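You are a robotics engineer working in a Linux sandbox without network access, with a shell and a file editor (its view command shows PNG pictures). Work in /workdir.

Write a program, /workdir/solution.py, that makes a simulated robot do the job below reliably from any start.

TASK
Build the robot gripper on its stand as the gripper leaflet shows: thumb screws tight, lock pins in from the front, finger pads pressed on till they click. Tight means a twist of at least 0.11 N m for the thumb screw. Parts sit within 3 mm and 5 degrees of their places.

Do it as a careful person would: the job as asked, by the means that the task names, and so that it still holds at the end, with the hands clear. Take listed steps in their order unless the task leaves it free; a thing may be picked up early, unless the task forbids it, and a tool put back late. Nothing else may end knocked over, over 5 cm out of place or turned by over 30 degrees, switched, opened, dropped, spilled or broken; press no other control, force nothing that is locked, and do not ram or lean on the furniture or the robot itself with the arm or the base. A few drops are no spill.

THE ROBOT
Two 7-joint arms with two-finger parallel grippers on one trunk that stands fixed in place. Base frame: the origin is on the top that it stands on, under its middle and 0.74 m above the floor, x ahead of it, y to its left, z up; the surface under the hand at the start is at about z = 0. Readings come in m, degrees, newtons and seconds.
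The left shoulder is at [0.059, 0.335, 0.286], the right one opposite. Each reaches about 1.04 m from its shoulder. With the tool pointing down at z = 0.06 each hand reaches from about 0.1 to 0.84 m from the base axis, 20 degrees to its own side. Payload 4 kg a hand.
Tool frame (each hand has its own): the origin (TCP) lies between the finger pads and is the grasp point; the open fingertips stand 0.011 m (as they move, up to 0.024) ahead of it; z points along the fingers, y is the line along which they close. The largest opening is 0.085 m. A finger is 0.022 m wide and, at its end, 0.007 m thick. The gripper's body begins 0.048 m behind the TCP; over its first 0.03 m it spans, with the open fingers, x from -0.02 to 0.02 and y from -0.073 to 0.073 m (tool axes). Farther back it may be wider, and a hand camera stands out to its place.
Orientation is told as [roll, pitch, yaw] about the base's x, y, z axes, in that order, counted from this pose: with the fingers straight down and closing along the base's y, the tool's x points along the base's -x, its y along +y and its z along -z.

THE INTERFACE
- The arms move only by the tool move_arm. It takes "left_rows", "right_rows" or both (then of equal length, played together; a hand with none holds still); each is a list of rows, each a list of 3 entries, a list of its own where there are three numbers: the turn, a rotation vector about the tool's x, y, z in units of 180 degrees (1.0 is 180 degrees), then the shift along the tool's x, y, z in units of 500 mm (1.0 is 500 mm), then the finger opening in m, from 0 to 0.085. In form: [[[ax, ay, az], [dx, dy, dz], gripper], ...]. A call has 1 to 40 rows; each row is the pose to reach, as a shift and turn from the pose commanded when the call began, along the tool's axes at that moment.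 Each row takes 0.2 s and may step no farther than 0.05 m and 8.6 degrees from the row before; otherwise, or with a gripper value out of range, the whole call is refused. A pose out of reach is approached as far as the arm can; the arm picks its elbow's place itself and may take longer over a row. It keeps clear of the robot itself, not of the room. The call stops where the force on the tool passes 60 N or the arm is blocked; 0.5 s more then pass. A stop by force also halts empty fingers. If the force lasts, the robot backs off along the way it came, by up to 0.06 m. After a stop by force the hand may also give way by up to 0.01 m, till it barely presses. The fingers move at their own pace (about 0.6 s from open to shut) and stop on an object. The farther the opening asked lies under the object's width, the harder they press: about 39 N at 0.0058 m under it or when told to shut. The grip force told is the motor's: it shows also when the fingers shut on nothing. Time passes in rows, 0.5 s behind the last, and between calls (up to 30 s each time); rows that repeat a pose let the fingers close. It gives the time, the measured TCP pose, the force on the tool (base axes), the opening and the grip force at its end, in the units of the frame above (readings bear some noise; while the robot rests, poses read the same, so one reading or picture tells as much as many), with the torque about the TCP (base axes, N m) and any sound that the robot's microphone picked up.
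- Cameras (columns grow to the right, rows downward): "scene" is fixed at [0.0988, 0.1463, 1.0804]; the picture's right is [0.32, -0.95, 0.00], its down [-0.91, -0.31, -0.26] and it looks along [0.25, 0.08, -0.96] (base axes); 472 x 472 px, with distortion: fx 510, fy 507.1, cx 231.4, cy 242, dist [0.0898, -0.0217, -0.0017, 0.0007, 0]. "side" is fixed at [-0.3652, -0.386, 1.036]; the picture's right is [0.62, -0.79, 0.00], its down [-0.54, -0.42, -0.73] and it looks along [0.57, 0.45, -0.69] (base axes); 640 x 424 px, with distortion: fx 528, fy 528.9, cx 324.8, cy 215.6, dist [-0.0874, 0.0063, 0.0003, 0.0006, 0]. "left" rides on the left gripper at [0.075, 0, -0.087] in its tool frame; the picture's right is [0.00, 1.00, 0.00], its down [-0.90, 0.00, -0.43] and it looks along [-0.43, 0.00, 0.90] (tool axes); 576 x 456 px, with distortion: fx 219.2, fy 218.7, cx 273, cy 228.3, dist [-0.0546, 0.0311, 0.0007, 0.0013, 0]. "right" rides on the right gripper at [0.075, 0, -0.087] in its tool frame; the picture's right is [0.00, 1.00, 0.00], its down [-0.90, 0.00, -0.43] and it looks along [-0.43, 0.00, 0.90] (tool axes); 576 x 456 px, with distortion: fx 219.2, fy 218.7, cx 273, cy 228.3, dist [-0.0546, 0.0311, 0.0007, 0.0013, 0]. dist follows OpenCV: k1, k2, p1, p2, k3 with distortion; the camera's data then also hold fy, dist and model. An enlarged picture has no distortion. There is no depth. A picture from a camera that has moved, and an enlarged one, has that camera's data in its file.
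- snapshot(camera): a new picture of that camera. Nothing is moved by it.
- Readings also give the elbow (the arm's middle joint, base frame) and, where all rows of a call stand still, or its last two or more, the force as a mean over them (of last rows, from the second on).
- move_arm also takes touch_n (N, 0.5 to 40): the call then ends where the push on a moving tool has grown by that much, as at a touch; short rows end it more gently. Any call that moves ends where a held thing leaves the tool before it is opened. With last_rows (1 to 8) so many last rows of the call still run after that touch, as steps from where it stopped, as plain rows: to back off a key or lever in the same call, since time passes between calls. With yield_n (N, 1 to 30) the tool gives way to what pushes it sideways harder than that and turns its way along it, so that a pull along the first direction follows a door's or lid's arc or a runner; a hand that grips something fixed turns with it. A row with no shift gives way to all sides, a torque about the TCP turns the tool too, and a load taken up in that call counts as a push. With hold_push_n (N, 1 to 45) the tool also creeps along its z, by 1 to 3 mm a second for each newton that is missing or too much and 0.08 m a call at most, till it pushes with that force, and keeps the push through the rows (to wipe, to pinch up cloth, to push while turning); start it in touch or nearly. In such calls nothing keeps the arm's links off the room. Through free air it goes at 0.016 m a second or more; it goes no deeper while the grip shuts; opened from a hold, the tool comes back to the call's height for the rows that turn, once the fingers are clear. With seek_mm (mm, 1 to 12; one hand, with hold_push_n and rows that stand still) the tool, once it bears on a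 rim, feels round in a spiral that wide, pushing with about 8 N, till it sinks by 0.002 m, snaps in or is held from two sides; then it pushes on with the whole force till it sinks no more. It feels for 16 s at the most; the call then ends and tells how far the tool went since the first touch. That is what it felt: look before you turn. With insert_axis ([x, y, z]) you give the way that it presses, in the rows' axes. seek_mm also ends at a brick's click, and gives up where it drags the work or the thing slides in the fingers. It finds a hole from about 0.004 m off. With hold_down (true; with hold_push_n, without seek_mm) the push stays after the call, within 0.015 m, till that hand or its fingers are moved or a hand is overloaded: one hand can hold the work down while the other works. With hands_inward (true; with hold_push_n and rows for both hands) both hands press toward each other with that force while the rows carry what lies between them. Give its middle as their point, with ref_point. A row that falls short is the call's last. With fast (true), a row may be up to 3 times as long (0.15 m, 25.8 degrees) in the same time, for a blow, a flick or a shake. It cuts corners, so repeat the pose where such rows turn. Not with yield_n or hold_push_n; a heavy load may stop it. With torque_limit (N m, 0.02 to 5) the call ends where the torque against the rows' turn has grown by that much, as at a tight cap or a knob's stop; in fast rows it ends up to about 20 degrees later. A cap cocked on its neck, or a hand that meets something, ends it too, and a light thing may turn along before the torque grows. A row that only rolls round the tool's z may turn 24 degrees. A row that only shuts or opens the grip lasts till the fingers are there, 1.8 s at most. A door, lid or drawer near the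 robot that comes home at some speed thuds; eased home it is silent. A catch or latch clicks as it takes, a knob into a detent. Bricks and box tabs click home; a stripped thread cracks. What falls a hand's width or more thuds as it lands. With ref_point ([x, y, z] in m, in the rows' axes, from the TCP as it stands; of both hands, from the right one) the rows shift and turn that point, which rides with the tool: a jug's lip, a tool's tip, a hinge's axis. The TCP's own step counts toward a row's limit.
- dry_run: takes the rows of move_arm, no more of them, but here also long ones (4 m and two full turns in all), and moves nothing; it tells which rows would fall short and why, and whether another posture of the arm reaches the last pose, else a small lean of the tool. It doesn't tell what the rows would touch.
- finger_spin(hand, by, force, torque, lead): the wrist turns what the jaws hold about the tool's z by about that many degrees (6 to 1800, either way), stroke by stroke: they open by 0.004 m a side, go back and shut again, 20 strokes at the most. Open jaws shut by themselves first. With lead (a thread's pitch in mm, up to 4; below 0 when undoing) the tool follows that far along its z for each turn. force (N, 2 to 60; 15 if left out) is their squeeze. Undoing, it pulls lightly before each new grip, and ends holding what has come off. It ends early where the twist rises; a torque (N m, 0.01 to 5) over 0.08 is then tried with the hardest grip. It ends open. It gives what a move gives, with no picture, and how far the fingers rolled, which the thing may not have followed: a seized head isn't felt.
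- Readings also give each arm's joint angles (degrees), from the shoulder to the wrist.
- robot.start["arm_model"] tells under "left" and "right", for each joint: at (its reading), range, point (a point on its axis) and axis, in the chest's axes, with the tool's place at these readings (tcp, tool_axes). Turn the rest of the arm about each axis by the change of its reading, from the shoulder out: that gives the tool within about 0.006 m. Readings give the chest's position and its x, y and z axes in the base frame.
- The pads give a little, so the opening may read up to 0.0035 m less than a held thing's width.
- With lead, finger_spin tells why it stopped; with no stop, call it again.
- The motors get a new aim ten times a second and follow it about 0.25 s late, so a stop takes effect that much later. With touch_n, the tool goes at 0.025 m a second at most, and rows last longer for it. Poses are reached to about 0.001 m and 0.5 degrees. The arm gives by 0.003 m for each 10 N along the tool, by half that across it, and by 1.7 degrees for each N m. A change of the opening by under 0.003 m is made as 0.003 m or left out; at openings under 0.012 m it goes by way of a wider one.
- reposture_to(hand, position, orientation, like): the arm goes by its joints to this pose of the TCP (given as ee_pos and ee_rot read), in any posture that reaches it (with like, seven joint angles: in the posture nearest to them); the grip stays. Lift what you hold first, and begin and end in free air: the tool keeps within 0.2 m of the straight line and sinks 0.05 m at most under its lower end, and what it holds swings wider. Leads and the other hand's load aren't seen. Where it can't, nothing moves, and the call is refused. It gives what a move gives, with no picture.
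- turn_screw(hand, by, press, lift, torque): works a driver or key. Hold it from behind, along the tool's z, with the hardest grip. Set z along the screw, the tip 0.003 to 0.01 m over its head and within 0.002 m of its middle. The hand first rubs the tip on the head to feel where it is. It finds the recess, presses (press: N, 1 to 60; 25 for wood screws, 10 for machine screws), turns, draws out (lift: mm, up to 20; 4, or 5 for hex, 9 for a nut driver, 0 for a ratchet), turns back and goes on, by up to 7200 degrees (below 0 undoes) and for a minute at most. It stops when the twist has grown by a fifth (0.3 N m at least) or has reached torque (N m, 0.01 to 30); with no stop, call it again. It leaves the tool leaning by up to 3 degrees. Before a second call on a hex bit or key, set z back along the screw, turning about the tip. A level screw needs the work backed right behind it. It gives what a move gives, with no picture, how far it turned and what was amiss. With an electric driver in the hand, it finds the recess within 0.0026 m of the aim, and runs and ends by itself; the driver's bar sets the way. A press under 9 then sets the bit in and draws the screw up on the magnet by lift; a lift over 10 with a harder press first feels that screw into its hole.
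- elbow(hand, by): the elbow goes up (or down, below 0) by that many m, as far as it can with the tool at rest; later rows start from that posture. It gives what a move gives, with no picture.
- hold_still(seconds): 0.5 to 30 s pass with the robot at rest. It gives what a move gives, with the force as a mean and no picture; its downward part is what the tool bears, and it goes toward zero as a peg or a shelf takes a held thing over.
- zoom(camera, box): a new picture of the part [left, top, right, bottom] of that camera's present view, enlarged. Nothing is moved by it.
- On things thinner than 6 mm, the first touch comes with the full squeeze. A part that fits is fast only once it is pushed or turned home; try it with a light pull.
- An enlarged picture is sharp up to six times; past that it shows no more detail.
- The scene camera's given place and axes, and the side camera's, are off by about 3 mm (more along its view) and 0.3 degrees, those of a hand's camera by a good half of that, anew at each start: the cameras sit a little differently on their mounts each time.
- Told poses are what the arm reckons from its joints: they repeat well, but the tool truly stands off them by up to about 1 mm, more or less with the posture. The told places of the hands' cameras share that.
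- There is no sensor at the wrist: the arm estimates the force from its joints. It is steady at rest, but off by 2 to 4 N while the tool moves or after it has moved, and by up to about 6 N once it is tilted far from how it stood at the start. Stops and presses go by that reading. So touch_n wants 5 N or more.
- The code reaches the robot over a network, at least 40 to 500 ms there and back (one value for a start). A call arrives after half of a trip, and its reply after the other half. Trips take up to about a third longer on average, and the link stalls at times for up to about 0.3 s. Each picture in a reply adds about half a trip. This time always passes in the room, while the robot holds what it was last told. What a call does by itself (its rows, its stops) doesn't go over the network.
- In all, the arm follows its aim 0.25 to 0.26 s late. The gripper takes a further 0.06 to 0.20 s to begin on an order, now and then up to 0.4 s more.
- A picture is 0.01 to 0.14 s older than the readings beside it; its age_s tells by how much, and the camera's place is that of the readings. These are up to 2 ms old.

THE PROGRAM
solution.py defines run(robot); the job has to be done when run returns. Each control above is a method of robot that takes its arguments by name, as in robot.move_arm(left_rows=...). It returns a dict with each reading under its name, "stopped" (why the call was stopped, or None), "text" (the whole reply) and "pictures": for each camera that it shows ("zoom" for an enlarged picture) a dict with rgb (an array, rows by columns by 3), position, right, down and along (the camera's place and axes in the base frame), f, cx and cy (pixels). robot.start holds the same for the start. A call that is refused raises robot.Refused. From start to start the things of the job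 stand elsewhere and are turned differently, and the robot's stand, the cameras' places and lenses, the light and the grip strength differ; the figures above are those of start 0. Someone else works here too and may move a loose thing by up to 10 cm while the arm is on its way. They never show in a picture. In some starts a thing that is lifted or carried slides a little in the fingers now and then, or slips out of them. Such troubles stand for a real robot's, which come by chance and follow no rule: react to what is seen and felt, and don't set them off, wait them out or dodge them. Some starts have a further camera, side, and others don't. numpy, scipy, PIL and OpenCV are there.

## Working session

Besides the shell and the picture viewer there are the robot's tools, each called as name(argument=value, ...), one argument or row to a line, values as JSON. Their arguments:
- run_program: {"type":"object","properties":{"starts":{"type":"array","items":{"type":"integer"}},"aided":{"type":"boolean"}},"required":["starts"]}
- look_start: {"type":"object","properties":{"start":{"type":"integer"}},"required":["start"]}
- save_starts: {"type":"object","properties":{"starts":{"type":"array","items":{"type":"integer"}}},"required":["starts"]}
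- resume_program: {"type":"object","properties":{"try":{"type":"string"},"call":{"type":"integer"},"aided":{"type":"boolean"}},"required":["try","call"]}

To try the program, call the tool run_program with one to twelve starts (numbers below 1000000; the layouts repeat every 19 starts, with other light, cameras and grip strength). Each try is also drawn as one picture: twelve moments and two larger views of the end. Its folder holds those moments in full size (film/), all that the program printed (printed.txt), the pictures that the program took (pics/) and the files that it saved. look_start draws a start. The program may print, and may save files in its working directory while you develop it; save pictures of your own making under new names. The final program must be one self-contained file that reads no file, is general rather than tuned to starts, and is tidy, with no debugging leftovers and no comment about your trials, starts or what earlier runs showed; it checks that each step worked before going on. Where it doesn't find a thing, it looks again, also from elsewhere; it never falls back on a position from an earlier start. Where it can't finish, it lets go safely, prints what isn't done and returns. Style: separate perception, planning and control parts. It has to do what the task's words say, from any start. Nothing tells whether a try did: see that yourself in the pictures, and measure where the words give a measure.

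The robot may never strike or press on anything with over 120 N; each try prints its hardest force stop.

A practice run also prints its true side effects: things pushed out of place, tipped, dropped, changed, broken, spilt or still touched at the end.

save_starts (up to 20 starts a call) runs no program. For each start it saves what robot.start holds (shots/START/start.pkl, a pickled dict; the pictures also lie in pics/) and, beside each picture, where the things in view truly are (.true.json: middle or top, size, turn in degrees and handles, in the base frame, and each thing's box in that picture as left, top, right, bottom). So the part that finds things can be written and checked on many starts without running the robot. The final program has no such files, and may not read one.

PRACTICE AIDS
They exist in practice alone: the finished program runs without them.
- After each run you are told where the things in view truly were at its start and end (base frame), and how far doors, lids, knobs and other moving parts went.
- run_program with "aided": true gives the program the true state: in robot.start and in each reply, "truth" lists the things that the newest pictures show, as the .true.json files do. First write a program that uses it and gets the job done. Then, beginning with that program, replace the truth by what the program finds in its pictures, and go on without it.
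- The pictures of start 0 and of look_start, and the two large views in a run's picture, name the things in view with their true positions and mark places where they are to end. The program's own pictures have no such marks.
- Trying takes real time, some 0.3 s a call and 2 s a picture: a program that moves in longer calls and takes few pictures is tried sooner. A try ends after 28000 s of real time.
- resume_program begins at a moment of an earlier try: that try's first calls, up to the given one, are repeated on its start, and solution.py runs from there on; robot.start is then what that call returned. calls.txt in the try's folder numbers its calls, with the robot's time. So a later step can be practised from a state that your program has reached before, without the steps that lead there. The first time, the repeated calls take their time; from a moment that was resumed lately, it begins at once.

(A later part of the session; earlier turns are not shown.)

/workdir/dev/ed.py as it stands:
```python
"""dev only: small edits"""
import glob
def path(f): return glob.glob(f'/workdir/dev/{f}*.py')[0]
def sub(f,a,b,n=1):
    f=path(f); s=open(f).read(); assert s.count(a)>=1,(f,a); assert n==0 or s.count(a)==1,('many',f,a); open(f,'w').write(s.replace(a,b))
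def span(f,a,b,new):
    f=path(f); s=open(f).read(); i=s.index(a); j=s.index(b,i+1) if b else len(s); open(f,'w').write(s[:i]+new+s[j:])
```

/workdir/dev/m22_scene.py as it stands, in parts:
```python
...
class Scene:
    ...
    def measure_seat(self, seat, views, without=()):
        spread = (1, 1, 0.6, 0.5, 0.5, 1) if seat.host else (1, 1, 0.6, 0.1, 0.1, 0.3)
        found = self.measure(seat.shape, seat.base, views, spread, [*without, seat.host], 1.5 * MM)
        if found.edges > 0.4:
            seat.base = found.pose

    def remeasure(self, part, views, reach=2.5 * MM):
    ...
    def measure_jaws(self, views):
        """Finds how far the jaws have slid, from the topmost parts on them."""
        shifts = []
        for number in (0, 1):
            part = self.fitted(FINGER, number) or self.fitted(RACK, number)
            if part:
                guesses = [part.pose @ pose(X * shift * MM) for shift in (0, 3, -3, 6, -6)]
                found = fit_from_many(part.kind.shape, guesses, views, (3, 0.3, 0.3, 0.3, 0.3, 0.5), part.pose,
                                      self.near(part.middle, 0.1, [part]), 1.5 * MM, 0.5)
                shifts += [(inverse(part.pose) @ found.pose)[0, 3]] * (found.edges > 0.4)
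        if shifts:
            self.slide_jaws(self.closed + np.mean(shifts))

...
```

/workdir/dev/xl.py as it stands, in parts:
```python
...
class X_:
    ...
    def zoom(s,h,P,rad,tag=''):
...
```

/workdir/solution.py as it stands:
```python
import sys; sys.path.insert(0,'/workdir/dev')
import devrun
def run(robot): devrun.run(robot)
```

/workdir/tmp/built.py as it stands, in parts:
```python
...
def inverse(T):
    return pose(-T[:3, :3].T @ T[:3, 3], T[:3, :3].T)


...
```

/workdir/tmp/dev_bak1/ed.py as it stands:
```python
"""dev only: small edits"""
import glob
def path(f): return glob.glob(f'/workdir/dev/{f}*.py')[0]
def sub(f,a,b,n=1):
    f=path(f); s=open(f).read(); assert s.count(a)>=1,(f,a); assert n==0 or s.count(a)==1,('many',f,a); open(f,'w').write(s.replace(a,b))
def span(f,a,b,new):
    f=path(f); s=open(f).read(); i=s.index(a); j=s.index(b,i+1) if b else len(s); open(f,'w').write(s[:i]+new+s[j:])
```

```bash
cd /workdir; python - <<'E'
import sys; sys.path.insert(0,'/workdir/dev')
from ed import *
sub('m22','''                shifts += [(inverse(part.pose) @ found.pose)[0, 3]] * (found.edges > 0.4)
''','''                if found.edges > 0.4:
                    shifts.append((inverse(part.pose) @ found.pose)[0, 3])
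''')
E
dev/lg 018_start0 | grep -v "^  File" | cut -c1-150| head -60; ls runs/018_start0/*.pkl; ls runs/018_start0/ov | grep misfit
```

```text
==== pinion 0 (state_2) cpu 0
== plan pinion left w=14.0 tilt 2>0 to=seat grip <0.00 0.00 38.99 | 127.3 127.3 0.0> 1.1s
  . pinion n=1 e=0.80 p=0.92 s=1.00 by <-0.35 0.86 0.05 | -0.9 1.5 0.1>
  . pinion n=1 e=0.80 p=0.92 s=1.00 by <0.00 0.02 -0.04 | 0.0 -0.0 0.1>
  . pinion n=2 e=0.82 p=1.00 s=1.00 by <-0.36 -0.33 0.34 | 0.1 -0.1 -0.1>
  . pinion n=2 e=0.83 p=1.00 s=1.00 by <0.03 -0.05 0.15 | 0.0 -0.0 0.0>
  . pinion n=3 e=0.84 p=1.00 s=1.00 by <-0.01 -0.15 0.56 | 0.2 -0.0 -0.1>
  . pinion n=3 e=0.85 p=1.00 s=1.00 by <0.02 -0.04 0.08 | 0.0 -0.0 0.0>
  . housing n=1 e=0.73 p=1.00 s=0.70 by <0.30 0.84 -0.26 | 0.1 -0.1 0.0>
  . housing n=2 e=0.81 p=1.00 s=0.20 by <-0.27 0.24 -0.05 | 0.0 -0.0 0.1>
  * touch 0.0003492 <0.19 0.06 0.35 | 0.2 0.0 0.1>
  * end 0.0003462 <-0.09 -0.22 0.35 | -0.2 0.3 0.2>
  . housing n=1 e=0.86 p=0.96 s=0.92 by <0.22 0.62 0.08 | -0.2 -0.0 0.1>
  . housing n=1 e=0.85 p=1.00 s=0.92 by <-0.73 0.41 -0.30 | -0.1 0.1 -0.0>
  * misfit <-0.04 0.11 0.12 | 0.3 -0.0 3.8>
==== rack 0 (state_39) cpu 7
== plan rack right w=11.9 tilt 16>7 to=seat grip <0.00 -3.05 48.13 | -123.7 -123.7 -7.6> 0.6s
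  . rack n=1 e=0.86 p=1.00 s=1.00 by <0.34 0.74 0.45 | 0.2 -0.3 -0.2>
  . rack n=2 e=0.88 p=1.00 s=1.00 by <0.01 -0.45 -0.15 | 0.6 -0.0 0.1>
  . rack n=3 e=0.88 p=1.00 s=1.00 by <-0.10 -0.33 -0.37 | -0.0 -0.1 -0.0>
  . housing n=1 e=0.84 p=0.73 s=0.52 by <0.41 1.49 -0.18 | -0.0 0.0 0.1>
  . housing n=2 e=0.85 p=0.80 s=0.49 by <0.06 -0.35 0.20 | -0.0 0.0 0.0>
  * touch 6.088e-05 <-0.10 -0.13 0.06 | 0.0 -0.2 -0.1>
  * end 0.0001369 <-0.09 -0.13 0.14 | -0.0 -0.2 -0.1>
  . housing n=1 e=0.85 p=0.95 s=0.91 by <0.15 0.65 -0.09 | -0.2 -0.0 0.1>
  . housing n=1 e=0.83 p=1.00 s=0.93 by <-1.08 0.44 -0.09 | -0.2 0.1 -0.0>
  * misfit <0.19 0.14 0.55 | 0.1 0.1 -0.2>
  * closed 0.0009865
==== rack 1 (state_77) cpu 13
== plan rack left w=11.9 tilt 0>0 to=seat grip <0.00 0.00 39.51 | 127.3 -127.3 0.0> 0.5s
  . rack n=1 e=0.79 p=1.00 s=1.00 by <1.17 0.03 0.07 | -0.5 -0.2 0.1>
  . rack n=1 e=0.85 p=1.00 s=1.00 by <-0.01 -0.23 0.41 | -0.0 -0.0 0.1>
  . rack n=2 e=0.86 p=1.00 s=1.00 by <0.21 -0.39 0.10 | -0.6 -0.2 -0.0>
  . rack n=2 e=0.85 p=1.00 s=1.00 by <-0.01 -0.21 0.37 | -0.0 -0.0 0.0>
  . rack n=3 e=0.86 p=1.00 s=1.00 by <-0.37 0.13 -0.71 | -0.6 -0.3 -0.1>
  . rack n=3 e=0.85 p=1.00 s=1.00 by <-0.01 -0.20 0.25 | -0.0 -0.0 0.1>
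  . housing n=1 e=0.81 p=0.90 s=0.37 by <-0.22 0.60 0.57 | 0.0 0.0 0.1>
  . housing n=2 e=0.82 p=1.00 s=0.36 by <-0.10 0.26 -0.12 | 0.0 0.0 -0.0>
  * touch -3.086e-05 <-0.53 0.23 -0.03 | -0.1 0.2 -0.0>
  * end -5.28e-05 <-0.53 0.34 -0.05 | 0.1 0.2 -0.0>
  . housing n=1 e=0.78 p=0.95 s=0.82 by <-0.36 1.25 -0.75 | -0.0 0.1 0.1>
  . housing n=1 e=0.81 p=1.00 s=0.85 by <-0.55 0.40 -0.36 | -0.2 0.1 -0.1>
Traceback (most recent call last):
TypeError: can't multiply sequence by non-int of type 'numpy.bool'
runs/018_start0/state_2.pkl
runs/018_start0/state_39.pkl
runs/018_start0/state_77.pkl
0034_misfit.jpg
0039_misfit.jpg
0072_misfit.jpg
0077_misfit.jpg
```

```bash
cd /workdir; cat > dev/lg <<'E'
#!/bin/bash
# usage: lg run_dir [from-pattern] [to-pattern] : the log without plain moves (ALL=1: everything, FIT=1: with fits)
f=/workdir/runs/$1/log.txt
awk -v a="${2:-.}" -v b="${3:-ZZZZ}" '$0~a&&!on{on=1;print;next} on&&$0~b{exit} on' $f | grep -Ev '^#[0-9]+ zoom' | if [ -n "$ALL" ]; then cat; elif [ -n "$FIT" ]; then grep -E '^(==|!!|  \*|  \. |Trace|  File|[a-zA-Z])|STOP|hold_|fing|REFUSED|ound|click|thud'; else grep -E '^(==|!!|  \*|  \. .* e=0\.[0-5]|  \. held (None|.*True)|Trace|[a-zA-Z])|STOP|hold_|fing|REFUSED|ound|click|thud'; fi | cut -c1-${W:-190}
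E
cat > dev/sol <<'E'
#!/bin/bash
# usage: sol 'args for devrun.run'
printf "import sys; sys.path.insert(0,'/workdir/dev')\nimport devrun\ndef run(robot): devrun.run(robot,$1)\n" > /workdir/solution.py
E
chmod +x dev/sol; dev/sol "resume='/workdir/runs/018_start0/state_77.pkl'"
```

```text
(no output)
```

resume_program(
  try="018_start0",
  call=77,
)

```text
start 0: the program ran to its end; ended at 1150 s after 339 calls; force stops 0; side effects: none; picture: runs/019_start0/film.png
truly, at the start (base frame, m): jaw rack middle [0.533, 0.571, 0.018], turned 80.0 degrees; gripper finger middle [0.327, 0.562, 0.042], turned -77.0 degrees; lock pin middle [0.209, 0.519, 0.026], turned -77.0 degrees; jaw sensor middle [0.299, 0.375, 0.033], turned -77.0 degrees; jaw rack middle [0.29, 0.257, 0.019], turned 115.0 degrees; gripper finger middle [0.415, 0.092, 0.042], turned 45.0 degrees; lock pin middle [0.309, 0.07, 0.026], turned -91.0 degrees; jaw sensor middle [0.363, -0.092, 0.033], turned -91.0 degrees; jaw pinion middle [0.228, 0.676, 0.012], turned -72.0 degrees; gripper cover middle [0.428, -0.043, 0.019], turned -91.0 degrees; wrist camera middle [0.223, -0.012, 0.01], turned 179.0 degrees; finger pad middle [0.232, 0.372, 0.019], turned -77.0 degrees; thumb screw middle [0.288, 0.426, 0.027], turned 103.0 degrees; finger pad middle [0.302, -0.098, 0.019], turned 65.0 degrees; thumb screw middle [0.364, -0.04, 0.027], turned 89.0 degrees; right parts board middle [0.36, -0.01, 0.018], turned -91.0 degrees
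truly, at the end (base frame, m): jaw rack middle [0.365, 0.254, 0.076], turned 89.0 degrees; gripper finger middle [0.358, 0.233, 0.109], turned 90.0 degrees; lock pin middle [0.209, 0.519, 0.026], turned -77.0 degrees; jaw sensor middle [0.299, 0.375, 0.033], turned -77.0 degrees; jaw rack middle [0.351, 0.268, 0.076], turned -90.0 degrees; gripper finger middle [0.358, 0.289, 0.109], turned -90.0 degrees; lock pin middle [0.272, 0.07, 0.041], turned -96.0 degrees; jaw sensor middle [0.429, -0.064, 0.015], turned 7.0 degrees; jaw pinion middle [0.358, 0.26, 0.07], turned -176.0 degrees; gripper cover middle [0.358, 0.261, 0.073], turned -90.0 degrees; wrist camera middle [0.216, -0.02, 0.01], turned -178.0 degrees; finger pad middle [0.232, 0.372, 0.019], turned -77.0 degrees; thumb screw middle [0.358, 0.324, 0.081], turned -76.0 degrees; finger pad middle [0.232, -0.146, 0.011], turned -179.0 degrees; thumb screw middle [0.358, 0.196, 0.081], turned 63.0 degrees; gripper leaflet middle [0.648, 0.273, 0.133], turned -94.0 degrees
Trying again: the right hand didn't get where it should (stopped in row 4 (right hand): the held thing left the tool; the commanded pose is now the measured one).
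         ~~~~~~~~~^^
  File "/workdir/runs/019_start0/built.py", line 2444, in build
    self.fit_part(kind, number)
    ~~~~~~~~~~~~~^^^^^^^^^^^^^^
  File "/workdir/dev/devrun.py", line 104, in fit_part
    return fp(s,kind,number,*a,**k)
  File "/workdir/runs/019_start0/built.py", line 2418, in fit_part
    self.let_go()
    ~~~~~~~~~~~^^
  File "/workdir/runs/019_start0/built.py", line 2379, in let_go
    handling.carry(self.transfers.set_aside(handling.part, handling.arm.hand, handling.grip))
    ~~~~~~~~~~~~~~^^^^^^^^^^^^^^^^^^^^^^^^^^^^^^^^^^^^^^^^^^^^^^^^^^^^^^^^^^^^^^^^^^^^^^^^^^^
  File "/workdir/runs/019_start0/built.py", line 2223, in carry
    self.check_hold()
    ~~~~~~~~~~~~~~~^^
  File "/workdir/runs/019_start0/built.py", line 2209, in check_hold
    raise Lost(f"the {self.kind.name} has slipped out of the fingers")
built.Lost: the lock pin has slipped out of the fingers

calls 416 cpu 49
```

```bash
cd /workdir; dev/lg 019_start0 . "==== lock" | grep -v "^#.*move.*touch$"; ALL=1 dev/lg 019_start0 "==== lock" Trace | grep -v "\. pin"
```

```text
==== rack 1 (state_77) cpu 0
== plan rack left w=11.9 tilt 0>0 to=seat grip <0.00 0.00 39.51 | 127.3 -127.3 0.0> 0.8s
  * touch 1.19e-05 <-0.01 0.06 0.01 | -0.2 0.2 0.2>
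  * end -3.772e-05 <-0.02 0.19 -0.04 | -0.0 0.2 0.2>
  * misfit <0.11 -0.01 0.11 | -0.2 -0.0 0.0>
  * closed 0.0009555
==== cover 0 (state_115) cpu 7
== plan cover right w=54.0 tilt 1>0 to=seat grip <0.00 0.00 18.91 | 0.0 180.0 0.0> 1.0s
  . housing n=2 e=0.48 p=0.00 s=0.01 by <0.22 0.34 -0.01 | -0.0 0.0 0.0>
  * touch 0.0003935 <0.02 0.36 0.39 | -0.1 0.1 -0.1>
  * end 0.0003736 <-0.02 0.42 0.37 | -0.1 0.1 -0.0>
  * misfit <-0.39 0.28 0.31 | 0.1 0.1 0.0>
  * closed 0.001003
==== thumb screw 0 (state_153) cpu 13
== plan thumb screw left w=19.9 tilt 7>7 to=seat grip <0.00 -2.07 45.62 | -123.7 -123.7 -7.6> 1.4s
  * touch 0.006217 <0.61 0.26 6.22 | 0.2 0.1 -0.1>
  * end 0.006183 <0.63 0.30 6.18 | 0.2 0.1 -0.1>
  * misfit <-0.05 0.09 5.84 | -0.4 0.1 -0.0>
#200 fing l  by=720 lead=0.7 torqu=0.18 > 357.3 324.7 116.0 | 0.5 0.3 -30.0 F -0.7 -0.2 0.0 w29.3  fingers rolled: 720.0 strokes: 5
#202 fing l  by=720 lead=0.7 torqu=0.18 > 357.6 324.3 115.5 | 0.6 0.1 -30.3 F -2.3 -0.4 0.9 w29.3  fingers rolled: 720.0 strokes: 5
#204 fing l  by=720 lead=0.7 torqu=0.18 > 358.6 324.3 115.9 | 0.8 -0.4 -1.0 F -0.1 0.0 0.4 w29.3  fingers rolled: 542.0 strokes: 5 stopped: the twist at the wrist rose to the torque asked fo
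  * misfit <0.10 0.06 0.38 | -0.4 -0.1 0.0>
  * closed 0.001204
==== thumb screw 1 (state_214) cpu 20
== plan thumb screw right w=19.9 tilt 0>0 to=seat grip <0.00 0.00 44.35 | 127.3 127.3 0.0> 0.5s
  * touch 0.00626 <-0.08 -0.32 6.26 | -0.1 -0.2 -0.2>
  * end 0.006403 <-0.10 -0.62 6.40 | -0.1 -0.2 -0.2>
  * misfit <-0.11 -0.30 5.39 | 0.4 0.0 0.0>
#255 fing r  by=720 lead=0.7 torqu=0.18 > 357.8 196.4 115.9 | 0.0 -0.5 119.8 F -0.6 -1.3 2.4 w29.5  fingers rolled: 720.0 strokes: 5
#257 fing r  by=720 lead=0.7 torqu=0.18 > 357.9 195.8 117.0 | -0.7 0.0 119.8 F -1.7 0.5 1.2 w29.5  fingers rolled: 720.0 strokes: 5
#259 fing r  by=720 lead=0.7 torqu=0.18 > 357.7 196.0 115.8 | -1.1 0.1 153.6 F -0.6 -0.8 2.1 w29.5  fingers rolled: 561.0 strokes: 5 stopped: the twist at the wrist rose to the torque asked 
  * misfit <0.04 -0.10 0.71 | 0.2 0.1 0.0>
  * closed 0.001272
==== finger 0 (state_270) cpu 30
== plan finger right w=18.8 tilt 0>0 to=seat grip <11.50 0.00 57.39 | 180.0 0.0 0.0> 1.1s
  . finger n=1 e=0.80 p=1.00 s=0.93 by <1.58 -1.06 0.24 | 0.1 -0.4 0.9>
  . finger n=1 e=0.80 p=1.00 s=0.94 by <0.16 0.02 0.34 | 0.0 0.0 -0.3>
  . finger n=2 e=0.83 p=1.00 s=0.94 by <0.29 0.24 0.35 | 0.2 -0.3 -0.0>
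  . finger n=2 e=0.83 p=1.00 s=1.00 by <-0.10 0.04 0.04 | 0.0 0.0 -0.3>
  . finger n=3 e=0.84 p=1.00 s=0.94 by <0.24 0.12 -0.12 | 0.1 -0.3 0.0>
  . finger n=3 e=0.84 p=1.00 s=0.94 by <-0.02 0.01 0.13 | 0.0 -0.0 -0.1>
  * touch 0.001256 <-0.49 0.48 1.26 | -0.1 0.2 -0.0>
  * end 0.001292 <-0.43 0.47 1.29 | -0.1 0.1 -0.0>
  * misfit <0.15 0.21 0.89 | 0.2 0.1 -0.6>
  * closed 0.0007502
==== finger 1 (state_308) cpu 36
== plan finger left w=18.8 tilt 0>0 to=seat grip <11.50 0.00 57.39 | 0.0 180.0 0.0> 0.8s
  . finger n=1 e=0.83 p=1.00 s=1.00 by <-0.34 0.22 0.29 | 0.1 0.1 -0.0>
  . finger n=1 e=0.84 p=1.00 s=1.00 by <-0.19 0.02 0.43 | 0.0 0.0 -0.3>
  . finger n=2 e=0.85 p=1.00 s=1.00 by <0.02 0.22 0.07 | 0.1 -0.0 0.2>
  . finger n=2 e=0.85 p=1.00 s=1.00 by <0.01 0.01 -0.01 | 0.0 -0.0 -0.1>
  . finger n=3 e=0.84 p=1.00 s=1.00 by <-0.06 -0.26 -0.19 | 0.1 0.1 0.1>
  . finger n=3 e=0.85 p=1.00 s=1.00 by <-0.03 0.00 0.03 | 0.0 -0.0 -0.1>
  * touch 0.0004479 <0.13 0.17 0.45 | 0.1 -0.0 0.2>
  * end 0.0006018 <0.07 0.17 0.60 | 0.0 -0.0 0.2>
  * misfit <2.91 0.38 0.65 | -0.2 1.8 -0.1>
  * closed -0.002042
  . finger n=1 e=0.85 p=0.96 s=1.00 by <2.71 1.23 1.06 | -0.0 -0.1 -0.4>
  . finger n=1 e=0.85 p=0.96 s=1.00 by <-0.05 -0.00 0.23 | -0.0 -0.0 0.0>
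  . finger n=2 e=0.85 p=0.96 s=1.00 by <-0.05 0.11 0.48 | -0.1 -0.4 -0.1>
  . finger n=2 e=0.84 p=0.96 s=1.00 by <0.16 -0.01 -0.31 | -0.0 -0.0 0.1>
  . finger n=3 e=0.84 p=1.00 s=1.00 by <0.13 -0.22 -0.40 | -0.1 -0.3 -0.1>
  . finger n=3 e=0.84 p=1.00 s=1.00 by <0.20 -0.01 -0.31 | -0.0 -0.0 0.2>
  * closed 0.002124
  . finger n=1 e=0.83 p=0.96 s=1.00 by <-0.12 1.06 1.18 | -0.0 1.4 -0.4>
  . finger n=1 e=0.78 p=1.00 s=1.00 by <-0.66 -0.02 1.52 | -0.0 0.0 -0.0>
  . finger n=2 e=0.85 p=1.00 s=1.00 by <0.15 0.12 0.80 | -0.0 -0.2 -0.0>
  . finger n=2 e=0.82 p=1.00 s=1.00 by <-0.64 -0.00 1.44 | -0.0 0.0 0.1>
  . finger n=3 e=0.82 p=1.00 s=1.00 by <-0.24 -0.27 -2.12 | -0.1 1.3 -0.1>
  . finger n=3 e=0.78 p=1.00 s=1.00 by <-0.48 -0.02 0.55 | -0.0 0.0 0.1>
  * closed 0.0008076
==== lock pin 0 (state_401) cpu 45
== plan lock pin right w=12.8 tilt 15>15 to=seat grip <0.00 -20.04 19.58 | -80.2 80.2 61.5> 0.6s
#402 repo r   > 267.9 70.7 220.1 | 0.2 14.8 179.8 F 0.3 1.4 0.8 w85.2 q=[74, 21, 2, 99, 16, 56, -81] 
#403 move r n1 d0.0 g24  > 267.9 70.8 219.8 | 0.2 14.8 179.8 F 0.5 1.6 0.8 w23.5  
#405 move r n3 d115.9 g24  > 269.1 70.2 104.1 | 0.3 14.8 179.8 F -0.7 -0.4 2.2 w23.5  
#407 move r n1 d30.4 g24  > 276.3 70.0 74.2 | 0.4 14.8 179.9 F -0.9 -1.2 2.8 w23.5  
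#408 move r n8 d30.0 g24 touch=8 > 284.5 70.3 45.3 | 0.3 14.8 179.8 F -2.2 -0.8 2.9 w23.5  
#410 move r n1 d0.4 g24  > 284.4 70.4 45.6 | 0.2 14.8 179.8 F -2.2 -0.7 3.0 w23.5  
#412 move r n1 d0.0 g12  > 284.4 70.5 45.6 | 0.2 14.8 179.3 F -1.8 -1.3 2.1 w12.7  
#413 move r n4 d11.0 g12  > 272.9 70.2 45.3 | 0.2 14.9 179.7 F -0.2 1.1 1.9 w12.7  STOP row 4 the held thing left the tool
!! Trying again: the right hand didn't get where it should (stopped in row 4 (right hand): the held thing left the tool; the commanded pose is now the measured one).
#414 move r n5 d174.7 g12  > 272.7 70.7 220.2 | -0.1 14.9 179.7 F -2.4 -0.9 2.6 w11.3  heard: thud STOP row 5 the held thing left the tool
#415 repo r   > 471.2 272.8 220.0 | 14.6 -0.3 -86.4 F -3.6 0.3 2.3 w11.3 q=[60, 63, -2, 20, 14, 90, 33] 
  . held None
```

View /workdir/runs/019_start0/film.png

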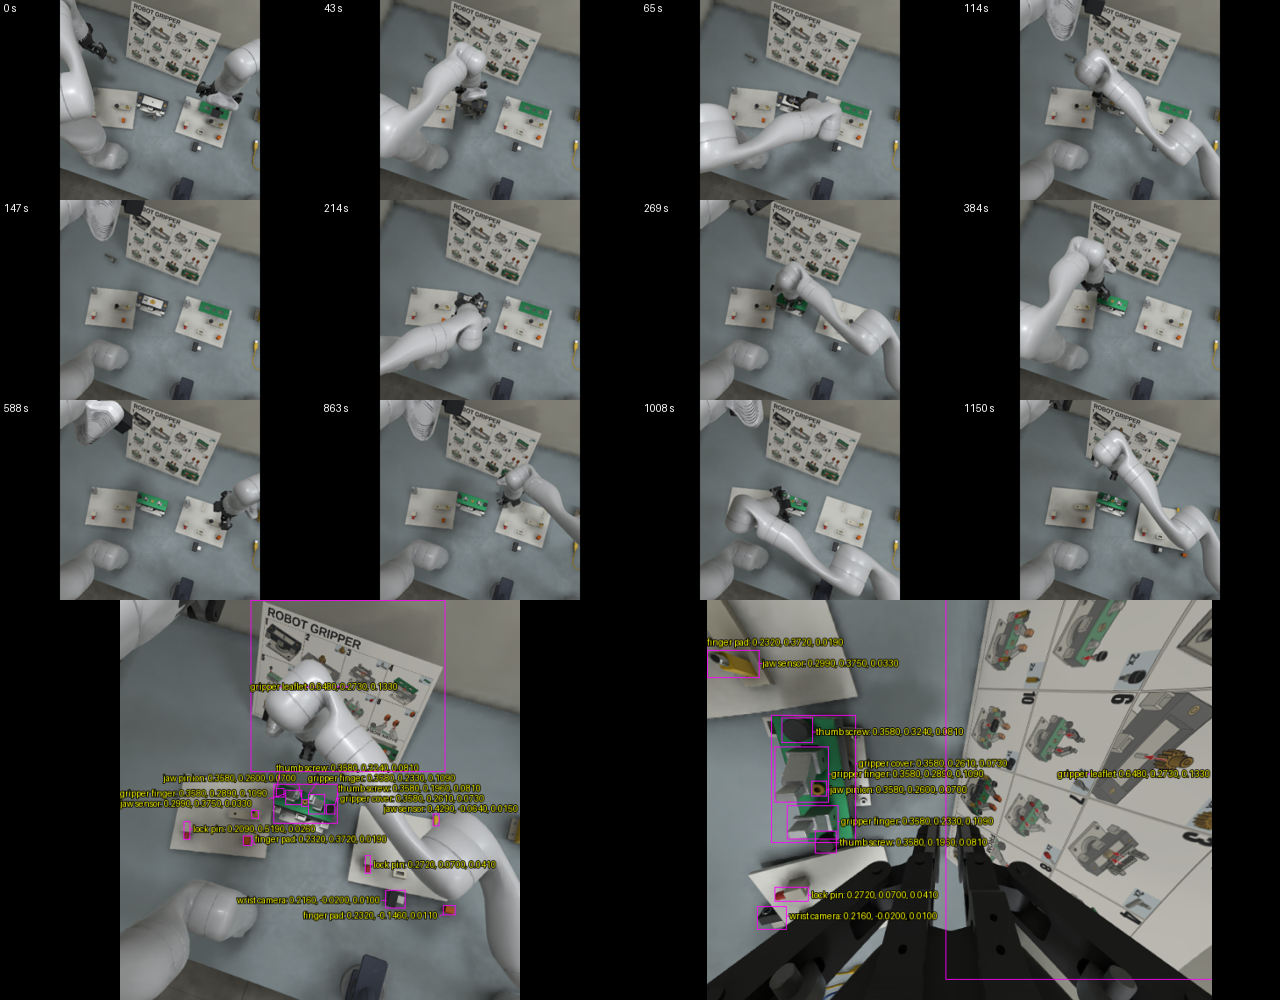

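```bash
cd /workdir; cat > solution.py <<'E'
import cv2,numpy as np
def run(robot):
    print({k:v for k,v in robot.start.items() if k.startswith('right')})
    a=robot.zoom(camera='right',box=[213,170,333,265])['pictures']['zoom']['rgb']
    b=cv2.imread('/workdir/runs/019_start0/ov/0409_pin.jpg')
    cv2.imwrite('/workdir/tmp/a.png',np.hstack([b,cv2.resize(a[...,::-1],(576,456))]))
E
```

```text
(no output)
```

resume_program(
  try="019_start0",
  call=413,
)

```text
start 0: the program crashed; ended at 1135 s after 1 calls; force stops 0; side effects: lock pin is still touched; picture: runs/020_start0/film.png
truly, at the start (base frame, m): jaw rack middle [0.533, 0.571, 0.018], turned 80.0 degrees; gripper finger middle [0.327, 0.562, 0.042], turned -77.0 degrees; lock pin middle [0.209, 0.519, 0.026], turned -77.0 degrees; jaw sensor middle [0.299, 0.375, 0.033], turned -77.0 degrees; jaw rack middle [0.29, 0.257, 0.019], turned 115.0 degrees; gripper finger middle [0.415, 0.092, 0.042], turned 45.0 degrees; lock pin middle [0.309, 0.07, 0.026], turned -91.0 degrees; jaw sensor middle [0.363, -0.092, 0.033], turned -91.0 degrees; jaw pinion middle [0.228, 0.676, 0.012], turned -72.0 degrees; gripper cover middle [0.428, -0.043, 0.019], turned -91.0 degrees; wrist camera middle [0.223, -0.012, 0.01], turned 179.0 degrees; finger pad middle [0.232, 0.372, 0.019], turned -77.0 degrees; thumb screw middle [0.288, 0.426, 0.027], turned 103.0 degrees; finger pad middle [0.302, -0.098, 0.019], turned 65.0 degrees; thumb screw middle [0.364, -0.04, 0.027], turned 89.0 degrees; right parts board middle [0.36, -0.01, 0.018], turned -91.0 degrees
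truly, at the end (base frame, m): jaw rack middle [0.365, 0.254, 0.076], turned 90.0 degrees; gripper finger middle [0.358, 0.233, 0.109], turned 90.0 degrees; lock pin middle [0.209, 0.519, 0.026], turned -77.0 degrees; jaw sensor middle [0.299, 0.375, 0.033], turned -77.0 degrees; jaw rack middle [0.351, 0.267, 0.076], turned -90.0 degrees; gripper finger middle [0.358, 0.288, 0.109], turned -90.0 degrees; lock pin middle [0.298, 0.069, 0.026], turned -90.0 degrees; jaw sensor middle [0.363, -0.092, 0.033], turned -91.0 degrees; jaw pinion middle [0.358, 0.26, 0.07], turned -172.0 degrees; gripper cover middle [0.358, 0.261, 0.073], turned -90.0 degrees; wrist camera middle [0.223, -0.012, 0.01], turned 179.0 degrees; finger pad middle [0.232, 0.372, 0.019], turned -77.0 degrees; thumb screw middle [0.358, 0.324, 0.081], turned -69.0 degrees; finger pad middle [0.302, -0.098, 0.019], turned 65.0 degrees; thumb screw middle [0.358, 0.196, 0.081], turned 68.0 degrees; right parts board middle [0.36, -0.01, 0.018], turned -91.0 degrees
{'right_ee_pos': [0.273, 0.0695, 0.0453], 'right_ee_rot': [0.1, 15.1, 179.5], 'right_force': [-1.1, 0.5, 1.5], 'right_ft_torque': [-0.11, -0.2, -0.16], 'right_width': 0.0127, 'right_gripper_force': 4.6, 'right_joint angles': [75.5, 38.5, 5.6, 111.0, 23.7, 28.0, -92.4], 'right_elbow': [0.1312, -0.0771, 0.6151], "right joints allow a turn about the tool's z of": [140.0, -310.0]}
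Traceback (most recent call last):
  File "solution.py", line 6, in run
    cv2.imwrite('/workdir/tmp/a.png',np.hstack([b,cv2.resize(a[...,::-1],(576,456))]))
                                     ~~~~~~~~~^^^^^^^^^^^^^^^^^^^^^^^^^^^^^^^^^^^^^^^
ValueError: all the input array dimensions except for the concatenation axis must match exactly, but along dimension 0, the array at index 0 has size 454 and the array at index 1 has size 456
```

View /workdir/tmp/a.png

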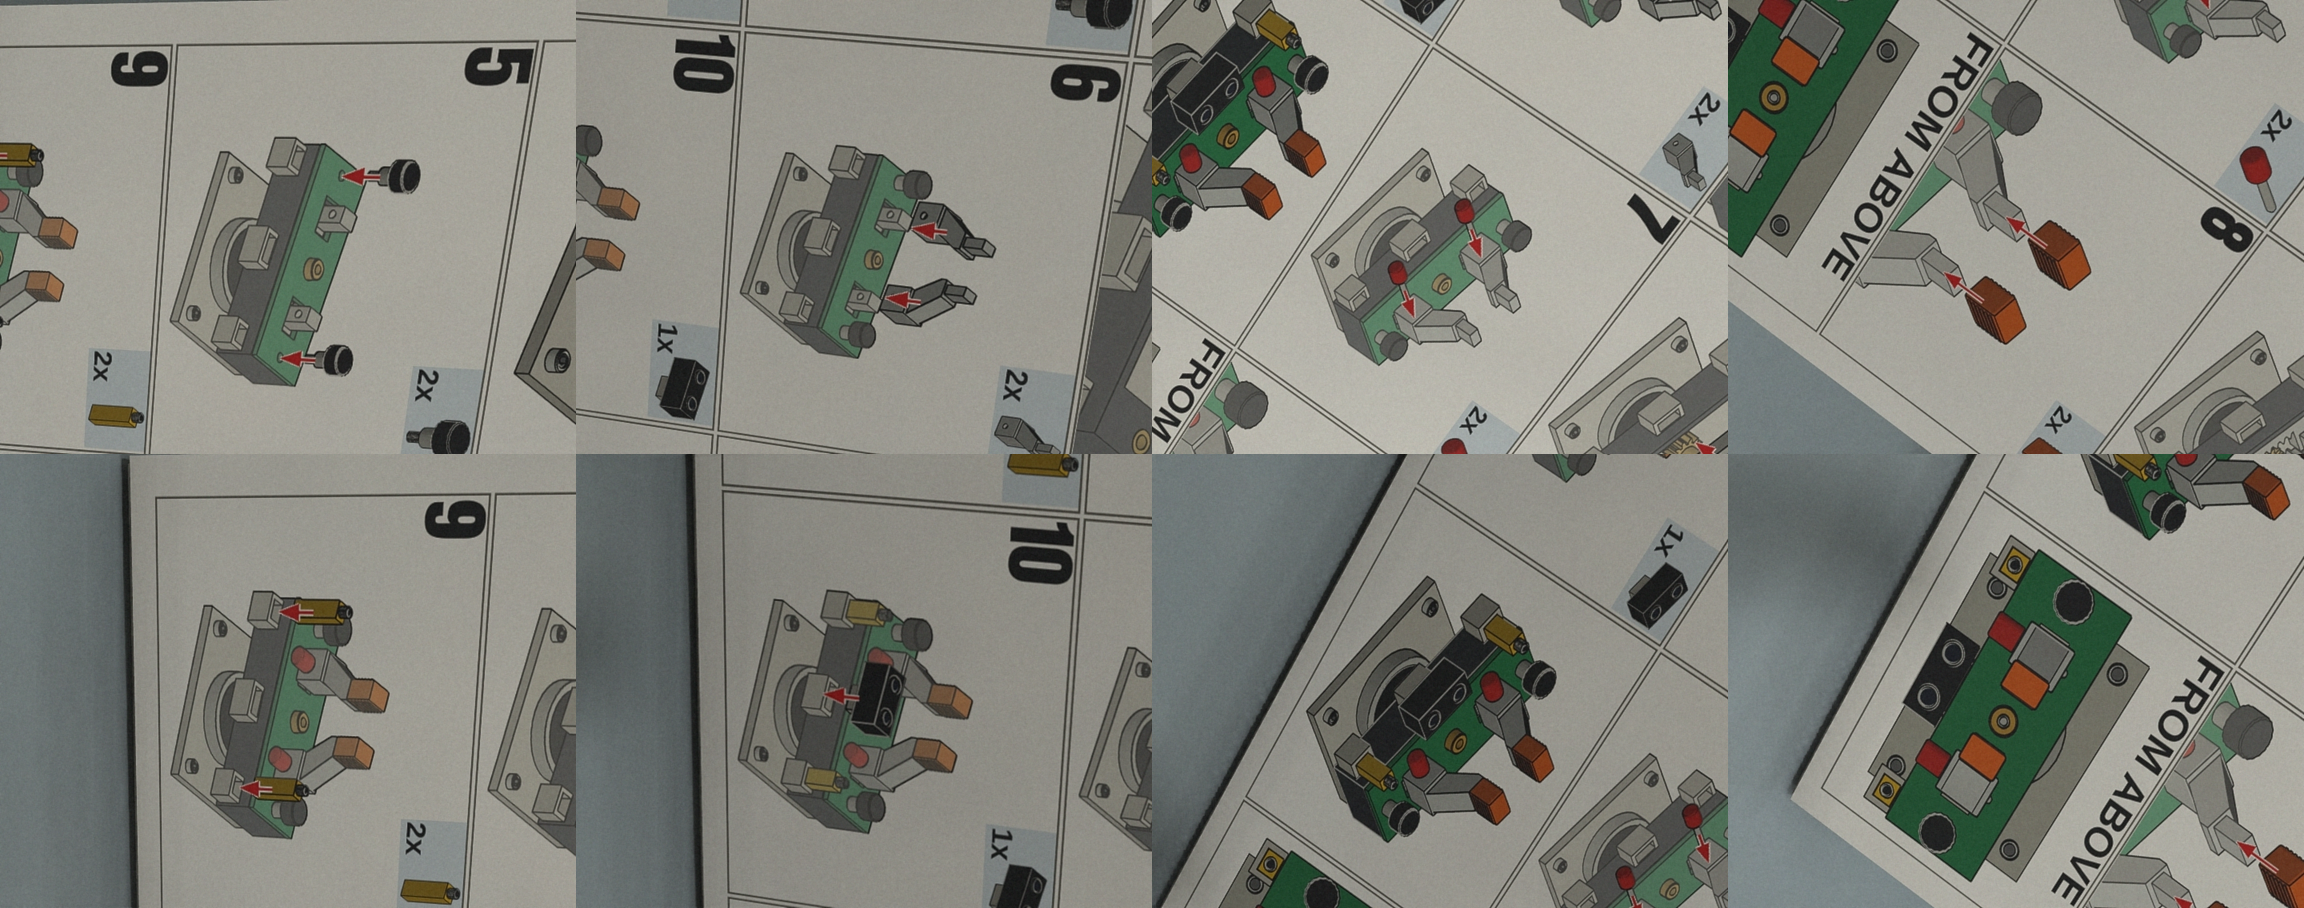

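```bash
cd /workdir; wc -l dev/m??_*.py; cat dev/m00_base.py dev/m12_kinds.py
```

```text
    83 dev/m00_base.py
   186 dev/m10_solid.py
   150 dev/m11_parts.py
   113 dev/m12_kinds.py
   187 dev/m20_view.py
   226 dev/m21_search.py
   233 dev/m22_scene.py
   100 dev/m30_kin.py
    82 dev/m31_room.py
   158 dev/m32_motion.py
   311 dev/m33_grasp.py
   133 dev/m40_arm.py
   151 dev/m41_hands.py
   212 dev/m42_handle.py
   131 dev/m50_job.py
  2456 total
"""Builds the robot gripper on its stand, step by step as its leaflet shows.

The file has five parts: geometry and the shapes of the things, perception
(finding those shapes in pictures), planning (grasps, postures, paths), control
(the robot's calls) and the job itself. Poses are 4 x 4 matrices in the base
frame and lengths are in metres, unless a name or a comment says otherwise.
"""
import copy
import functools
import itertools

import cv2
import numpy as np
from scipy.spatial import ConvexHull
from scipy.spatial.transform import Rotation

cv2.setNumThreads(1)

# ============================================================================
# Geometry
# ============================================================================

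MM = 0.001
X, Y, Z = np.eye(3)
HANDS = ("left", "right")
TOOL_DOWN = np.diag([-1.0, 1.0, -1.0])


def unit(v):
    v = np.asarray(v, float)
    return v / np.maximum(np.linalg.norm(v, axis=-1, keepdims=True), 1e-12)


def turn(axis, degrees):
    return Rotation.from_rotvec(unit(axis) * np.radians(degrees)).as_matrix()


def pose(position=(0, 0, 0), rotation=None):
    T = np.eye(4)
    T[:3, 3] = position
    if rotation is not None:
        T[:3, :3] = rotation
    return T


def inverse(T):
    return pose(-T[:3, :3].T @ T[:3, 3], T[:3, :3].T)


def place(T, points):
    return np.asarray(points) @ T[:3, :3].T + T[:3, 3]


def shifted(T, offset):
    """The pose moved by an offset given in the base frame."""
    return pose(T[:3, 3] + offset, T[:3, :3])


def rotvec(R):
    return Rotation.from_matrix(R).as_rotvec()


def angle(a, b):
    return np.degrees(np.arccos(np.clip(unit(a) @ unit(b), -1, 1)))


def apart(A, B):
    """Distance and angle (degrees) between two poses."""
    return (np.linalg.norm(A[:3, 3] - B[:3, 3]),
            np.degrees(np.linalg.norm(rotvec(A[:3, :3].T @ B[:3, :3]))))


def between(A, B, share):
    spin = Rotation.from_rotvec(rotvec(A[:3, :3].T @ B[:3, :3]) * share).as_matrix()
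    return pose(A[:3, 3] + (B[:3, 3] - A[:3, 3]) * share, A[:3, :3] @ spin)


def heading(v):
    return np.degrees(np.arctan2(v[1], v[0]))


def wrap(degrees):
    return (degrees + 180) % 360 - 180
from m11_parts import *
# ---8<---
class Kind:
    """A kind of part: its shape, where it may be gripped and where it belongs.

    Every part goes in along its own -z. turns: how many times it matches itself round z.
    pinches: (box in mm, closing axis, cost). seats: its places, seen from the housing.
    host: the kind that receives it. travel: how far it goes in (mm). push: the force for that.
    falls: the last bit of that way (mm), which it may go by its weight; snaps: the bit that takes the force.
    """

    def __init__(self, name, shape, turns, pinches, seats, host, travel, push, falls=0, snaps=0):
        self.name, self.shape, self.turns, self.pinches, self.seats = name, shape, turns, pinches, seats
        self.host, self.travel, self.push, self.falls, self.snaps = host, travel * MM, push, falls * MM, snaps * MM
        self.likenesses = np.array([pose(rotation=turn(Z, 360 * n / turns)) for n in range(turns)])

    def rests(self):
        """The ways it can lie on a flat top: (its up direction, the angle at which it tips), upright first."""
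        low, high = self.shape.corners.min(0), self.shape.corners.max(0)
        cloud = low + (high - low) * np.random.default_rng(0).random((20000, 3))
        weight = cloud[self.shape.filled(cloud)].mean(0) * ([0, 0, 1] if self.turns > 1 else 1)
        planes, found = Solid(self.shape.corners / MM, "steel").planes, []
        heights = -(planes[:, :3] @ weight + planes[:, 3])
        for normal, height in zip(planes[:, :3], heights):
            lean = planes[:, :3] @ normal
            room = (heights - height * lean) / np.sqrt(np.maximum(1 - lean ** 2, 1e-12))
            tips = np.degrees(np.arctan2(room[lean < 0.9999].min(), height))
            if tips > 2 and all(angle(S[:3, :3] @ -normal, up) > 12 for S in self.likenesses for up, _ in found):
                found.append((-normal, tips))
        return sorted(found, key=lambda rest: (rest[0][2] < 0.99, -rest[1]))

    def ways_to_lie(self):
        """Up directions in three groups: the usual ones, the other steady ones, and all the rest."""
        usual = [up for up, tips in self.rests
                 if self.turns > 2 or tips > 0.9 * max(t for _, t in self.rests) or (up[2] > 0.99 and tips > 10)]
        ups = [*usual, *[up for up, _ in self.rests if all(up is not other for other in usual)]]
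        for up in directions(70):
            if all(angle(S[:3, :3] @ up, other) > 14 for S in self.likenesses for other in ups):
                ups.append(up)
        return usual, ups[len(usual):len(self.rests)], ups[len(self.rests):]

    def levelled(self, T, within=4):
        """The pose turned to lie exactly in one of the steady ways, if it nearly does."""
        ups = [T[:3, :3] @ S[:3, :3] @ up for up, _ in self.rests for S in self.likenesses]
        up, middle = max(ups, key=lambda v: v[2]), place(T, self.shape.middle)
        spin = Rotation.align_vectors([Z], [up])[0].as_matrix()
        return pose(middle + spin @ (T[:3, 3] - middle), spin @ T[:3, :3]) if angle(up, Z) < within else None

    def lying(self, up, yaw=0.0, at=(0, 0, 0)):
        """Its pose when it lies with that direction up, its middle over a point of the top."""
        R = turn(Z, yaw) @ Rotation.align_vectors([Z], [up])[0].as_matrix()
        middle = R @ self.shape.middle
        return pose(np.array(at) - [middle[0], middle[1], (self.shape.corners @ R.T)[:, 2].min()], R)

    def most_like(self, T, other):
        """The one of a pose's likenesses that is turned least from another pose."""
        if self.turns >= 24:
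            x = T[:3, :3].T @ other[:3, 0]
            return T @ pose(rotation=turn(Z, heading(x)))
        return min(T @ self.likenesses, key=lambda S: apart(S, other)[1])


def seat(x, y, z, yaw=0):
    return pose(np.array([x, y, z]) * MM, turn(Z, yaw))


def seat_pair(x, y, z):
    """A seat on the left and its mirror image, turned by half a turn."""
    return [seat(-x, y, z), seat(x, y, z, 180)]


HOUSING, BOARD, CRADLE = housing_shape(), board_shape(), cradle_shape()
HOLDERS = Shape(BOARD.pieces[1:])
LEAFLET = leaflet_shape((0, 0), (134, 265), (193, 0))
LOWEST_PANELS = leaflet_shape((0, 0), (45.5, 90), (46.5, 90), (1, 0))
HOUSING_TOP = 0.07

PINION = Kind("pinion", pinion_shape(), 12,
              [((14, 3, (11, 23.3)), 0, 0), ((27, 3, (0, 11)), 0, 2)],
              [seat(0, 0, -11.8)], None, 12.5, 8)
RACK = Kind("rack", rack_shape(), 1,
            [((11.9, 15, (11.5, 35)), 0, 0), ((11, 15.9, (11.5, 35)), 1, 0.5)],
            seat_pair(35, 0, -11.8), None, 12, 8)
COVER = Kind("cover", cover_shape(), 2,
             [(((x - 11, x + 11), 54, (0, 4.8)), 1, abs(x) / 40) for x in (0, -30, 30)],
             [seat(0, 0, 0)], None, 24, 8, 6)
SCREW = Kind("thumb screw", screw_shape(), 24,
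             [((19.9, 3, (23, 34.5)), 0, 0)],
             seat_pair(64, 0, -6.2), COVER, 11, 5, 5)
FINGER = Kind("finger", finger_shape(), 1,
              [(((2, 21), 18.8, (36, 50)), 1, 0), (((11, 18.9), 13, (50.2, 67.5)), 0, 0.5),
               ((20, 25.8, (2, 23)), 1, 1)],
              seat_pair(35, 0, 5.3), RACK, 19, 10)
PIN = Kind("lock pin", pin_shape(), 24,
           [((12.8, 3, (1, 15)), 0, 0)],
           [seat(x, -13, 14.85) @ pose(rotation=turn(X, 90)) for x in (-35, 35)], FINGER, 27, 20, snaps=3)
PAD = Kind("finger pad", pad_shape(), 2,
           [((14.7, 18, (2, 20.5)), 0, 0), ((12, 20.9, (2, 20.5)), 1, 0.2)],
           seat_pair(20.05, 0, 55.5), FINGER, 18, 28, snaps=8)
SENSOR = Kind("sensor", sensor_shape(), 2,
              [((12, 8, (20, 39)), 0, 0), ((10, 10, (20, 39)), 1, 0.3)],
              seat_pair(62, -32.9, -26), None, 16, 26, snaps=8)
CAMERA = Kind("wrist camera", camera_shape(), 1,
              [((43.7, 17, (2, 20)), 0, 0), ((40, 20.4, (2, 20)), 1, 0.5),
               ((17.9, (1.5, 8.5), (-15, -1)), 0, 1.5), *[((x, 17, (0, 21.9)), 2, 2) for x in ((-21, -10), (10, 21))]],
              [seat(0, -37.9, -9.8)], None, 16, 26, snaps=8)
STEPS = (PINION, RACK, COVER, SCREW, FINGER, PIN, PAD, SENSOR, CAMERA)
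JAW_PARTS, PITCH_RADIUS = (RACK, FINGER, PIN, PAD), 0.012
HOLDER_SEATS = {PIN: seat(-79, -58, 25.8) @ pose(rotation=turn(X, 90.9)), SCREW: seat(30, 4, 9.5),
                SENSOR: seat(82, 4, 8), COVER: seat(30, 68, 16)}
CRADLE_SEATS = [seat(0, -65, 24), seat(0, -55, 24, 180)]
```

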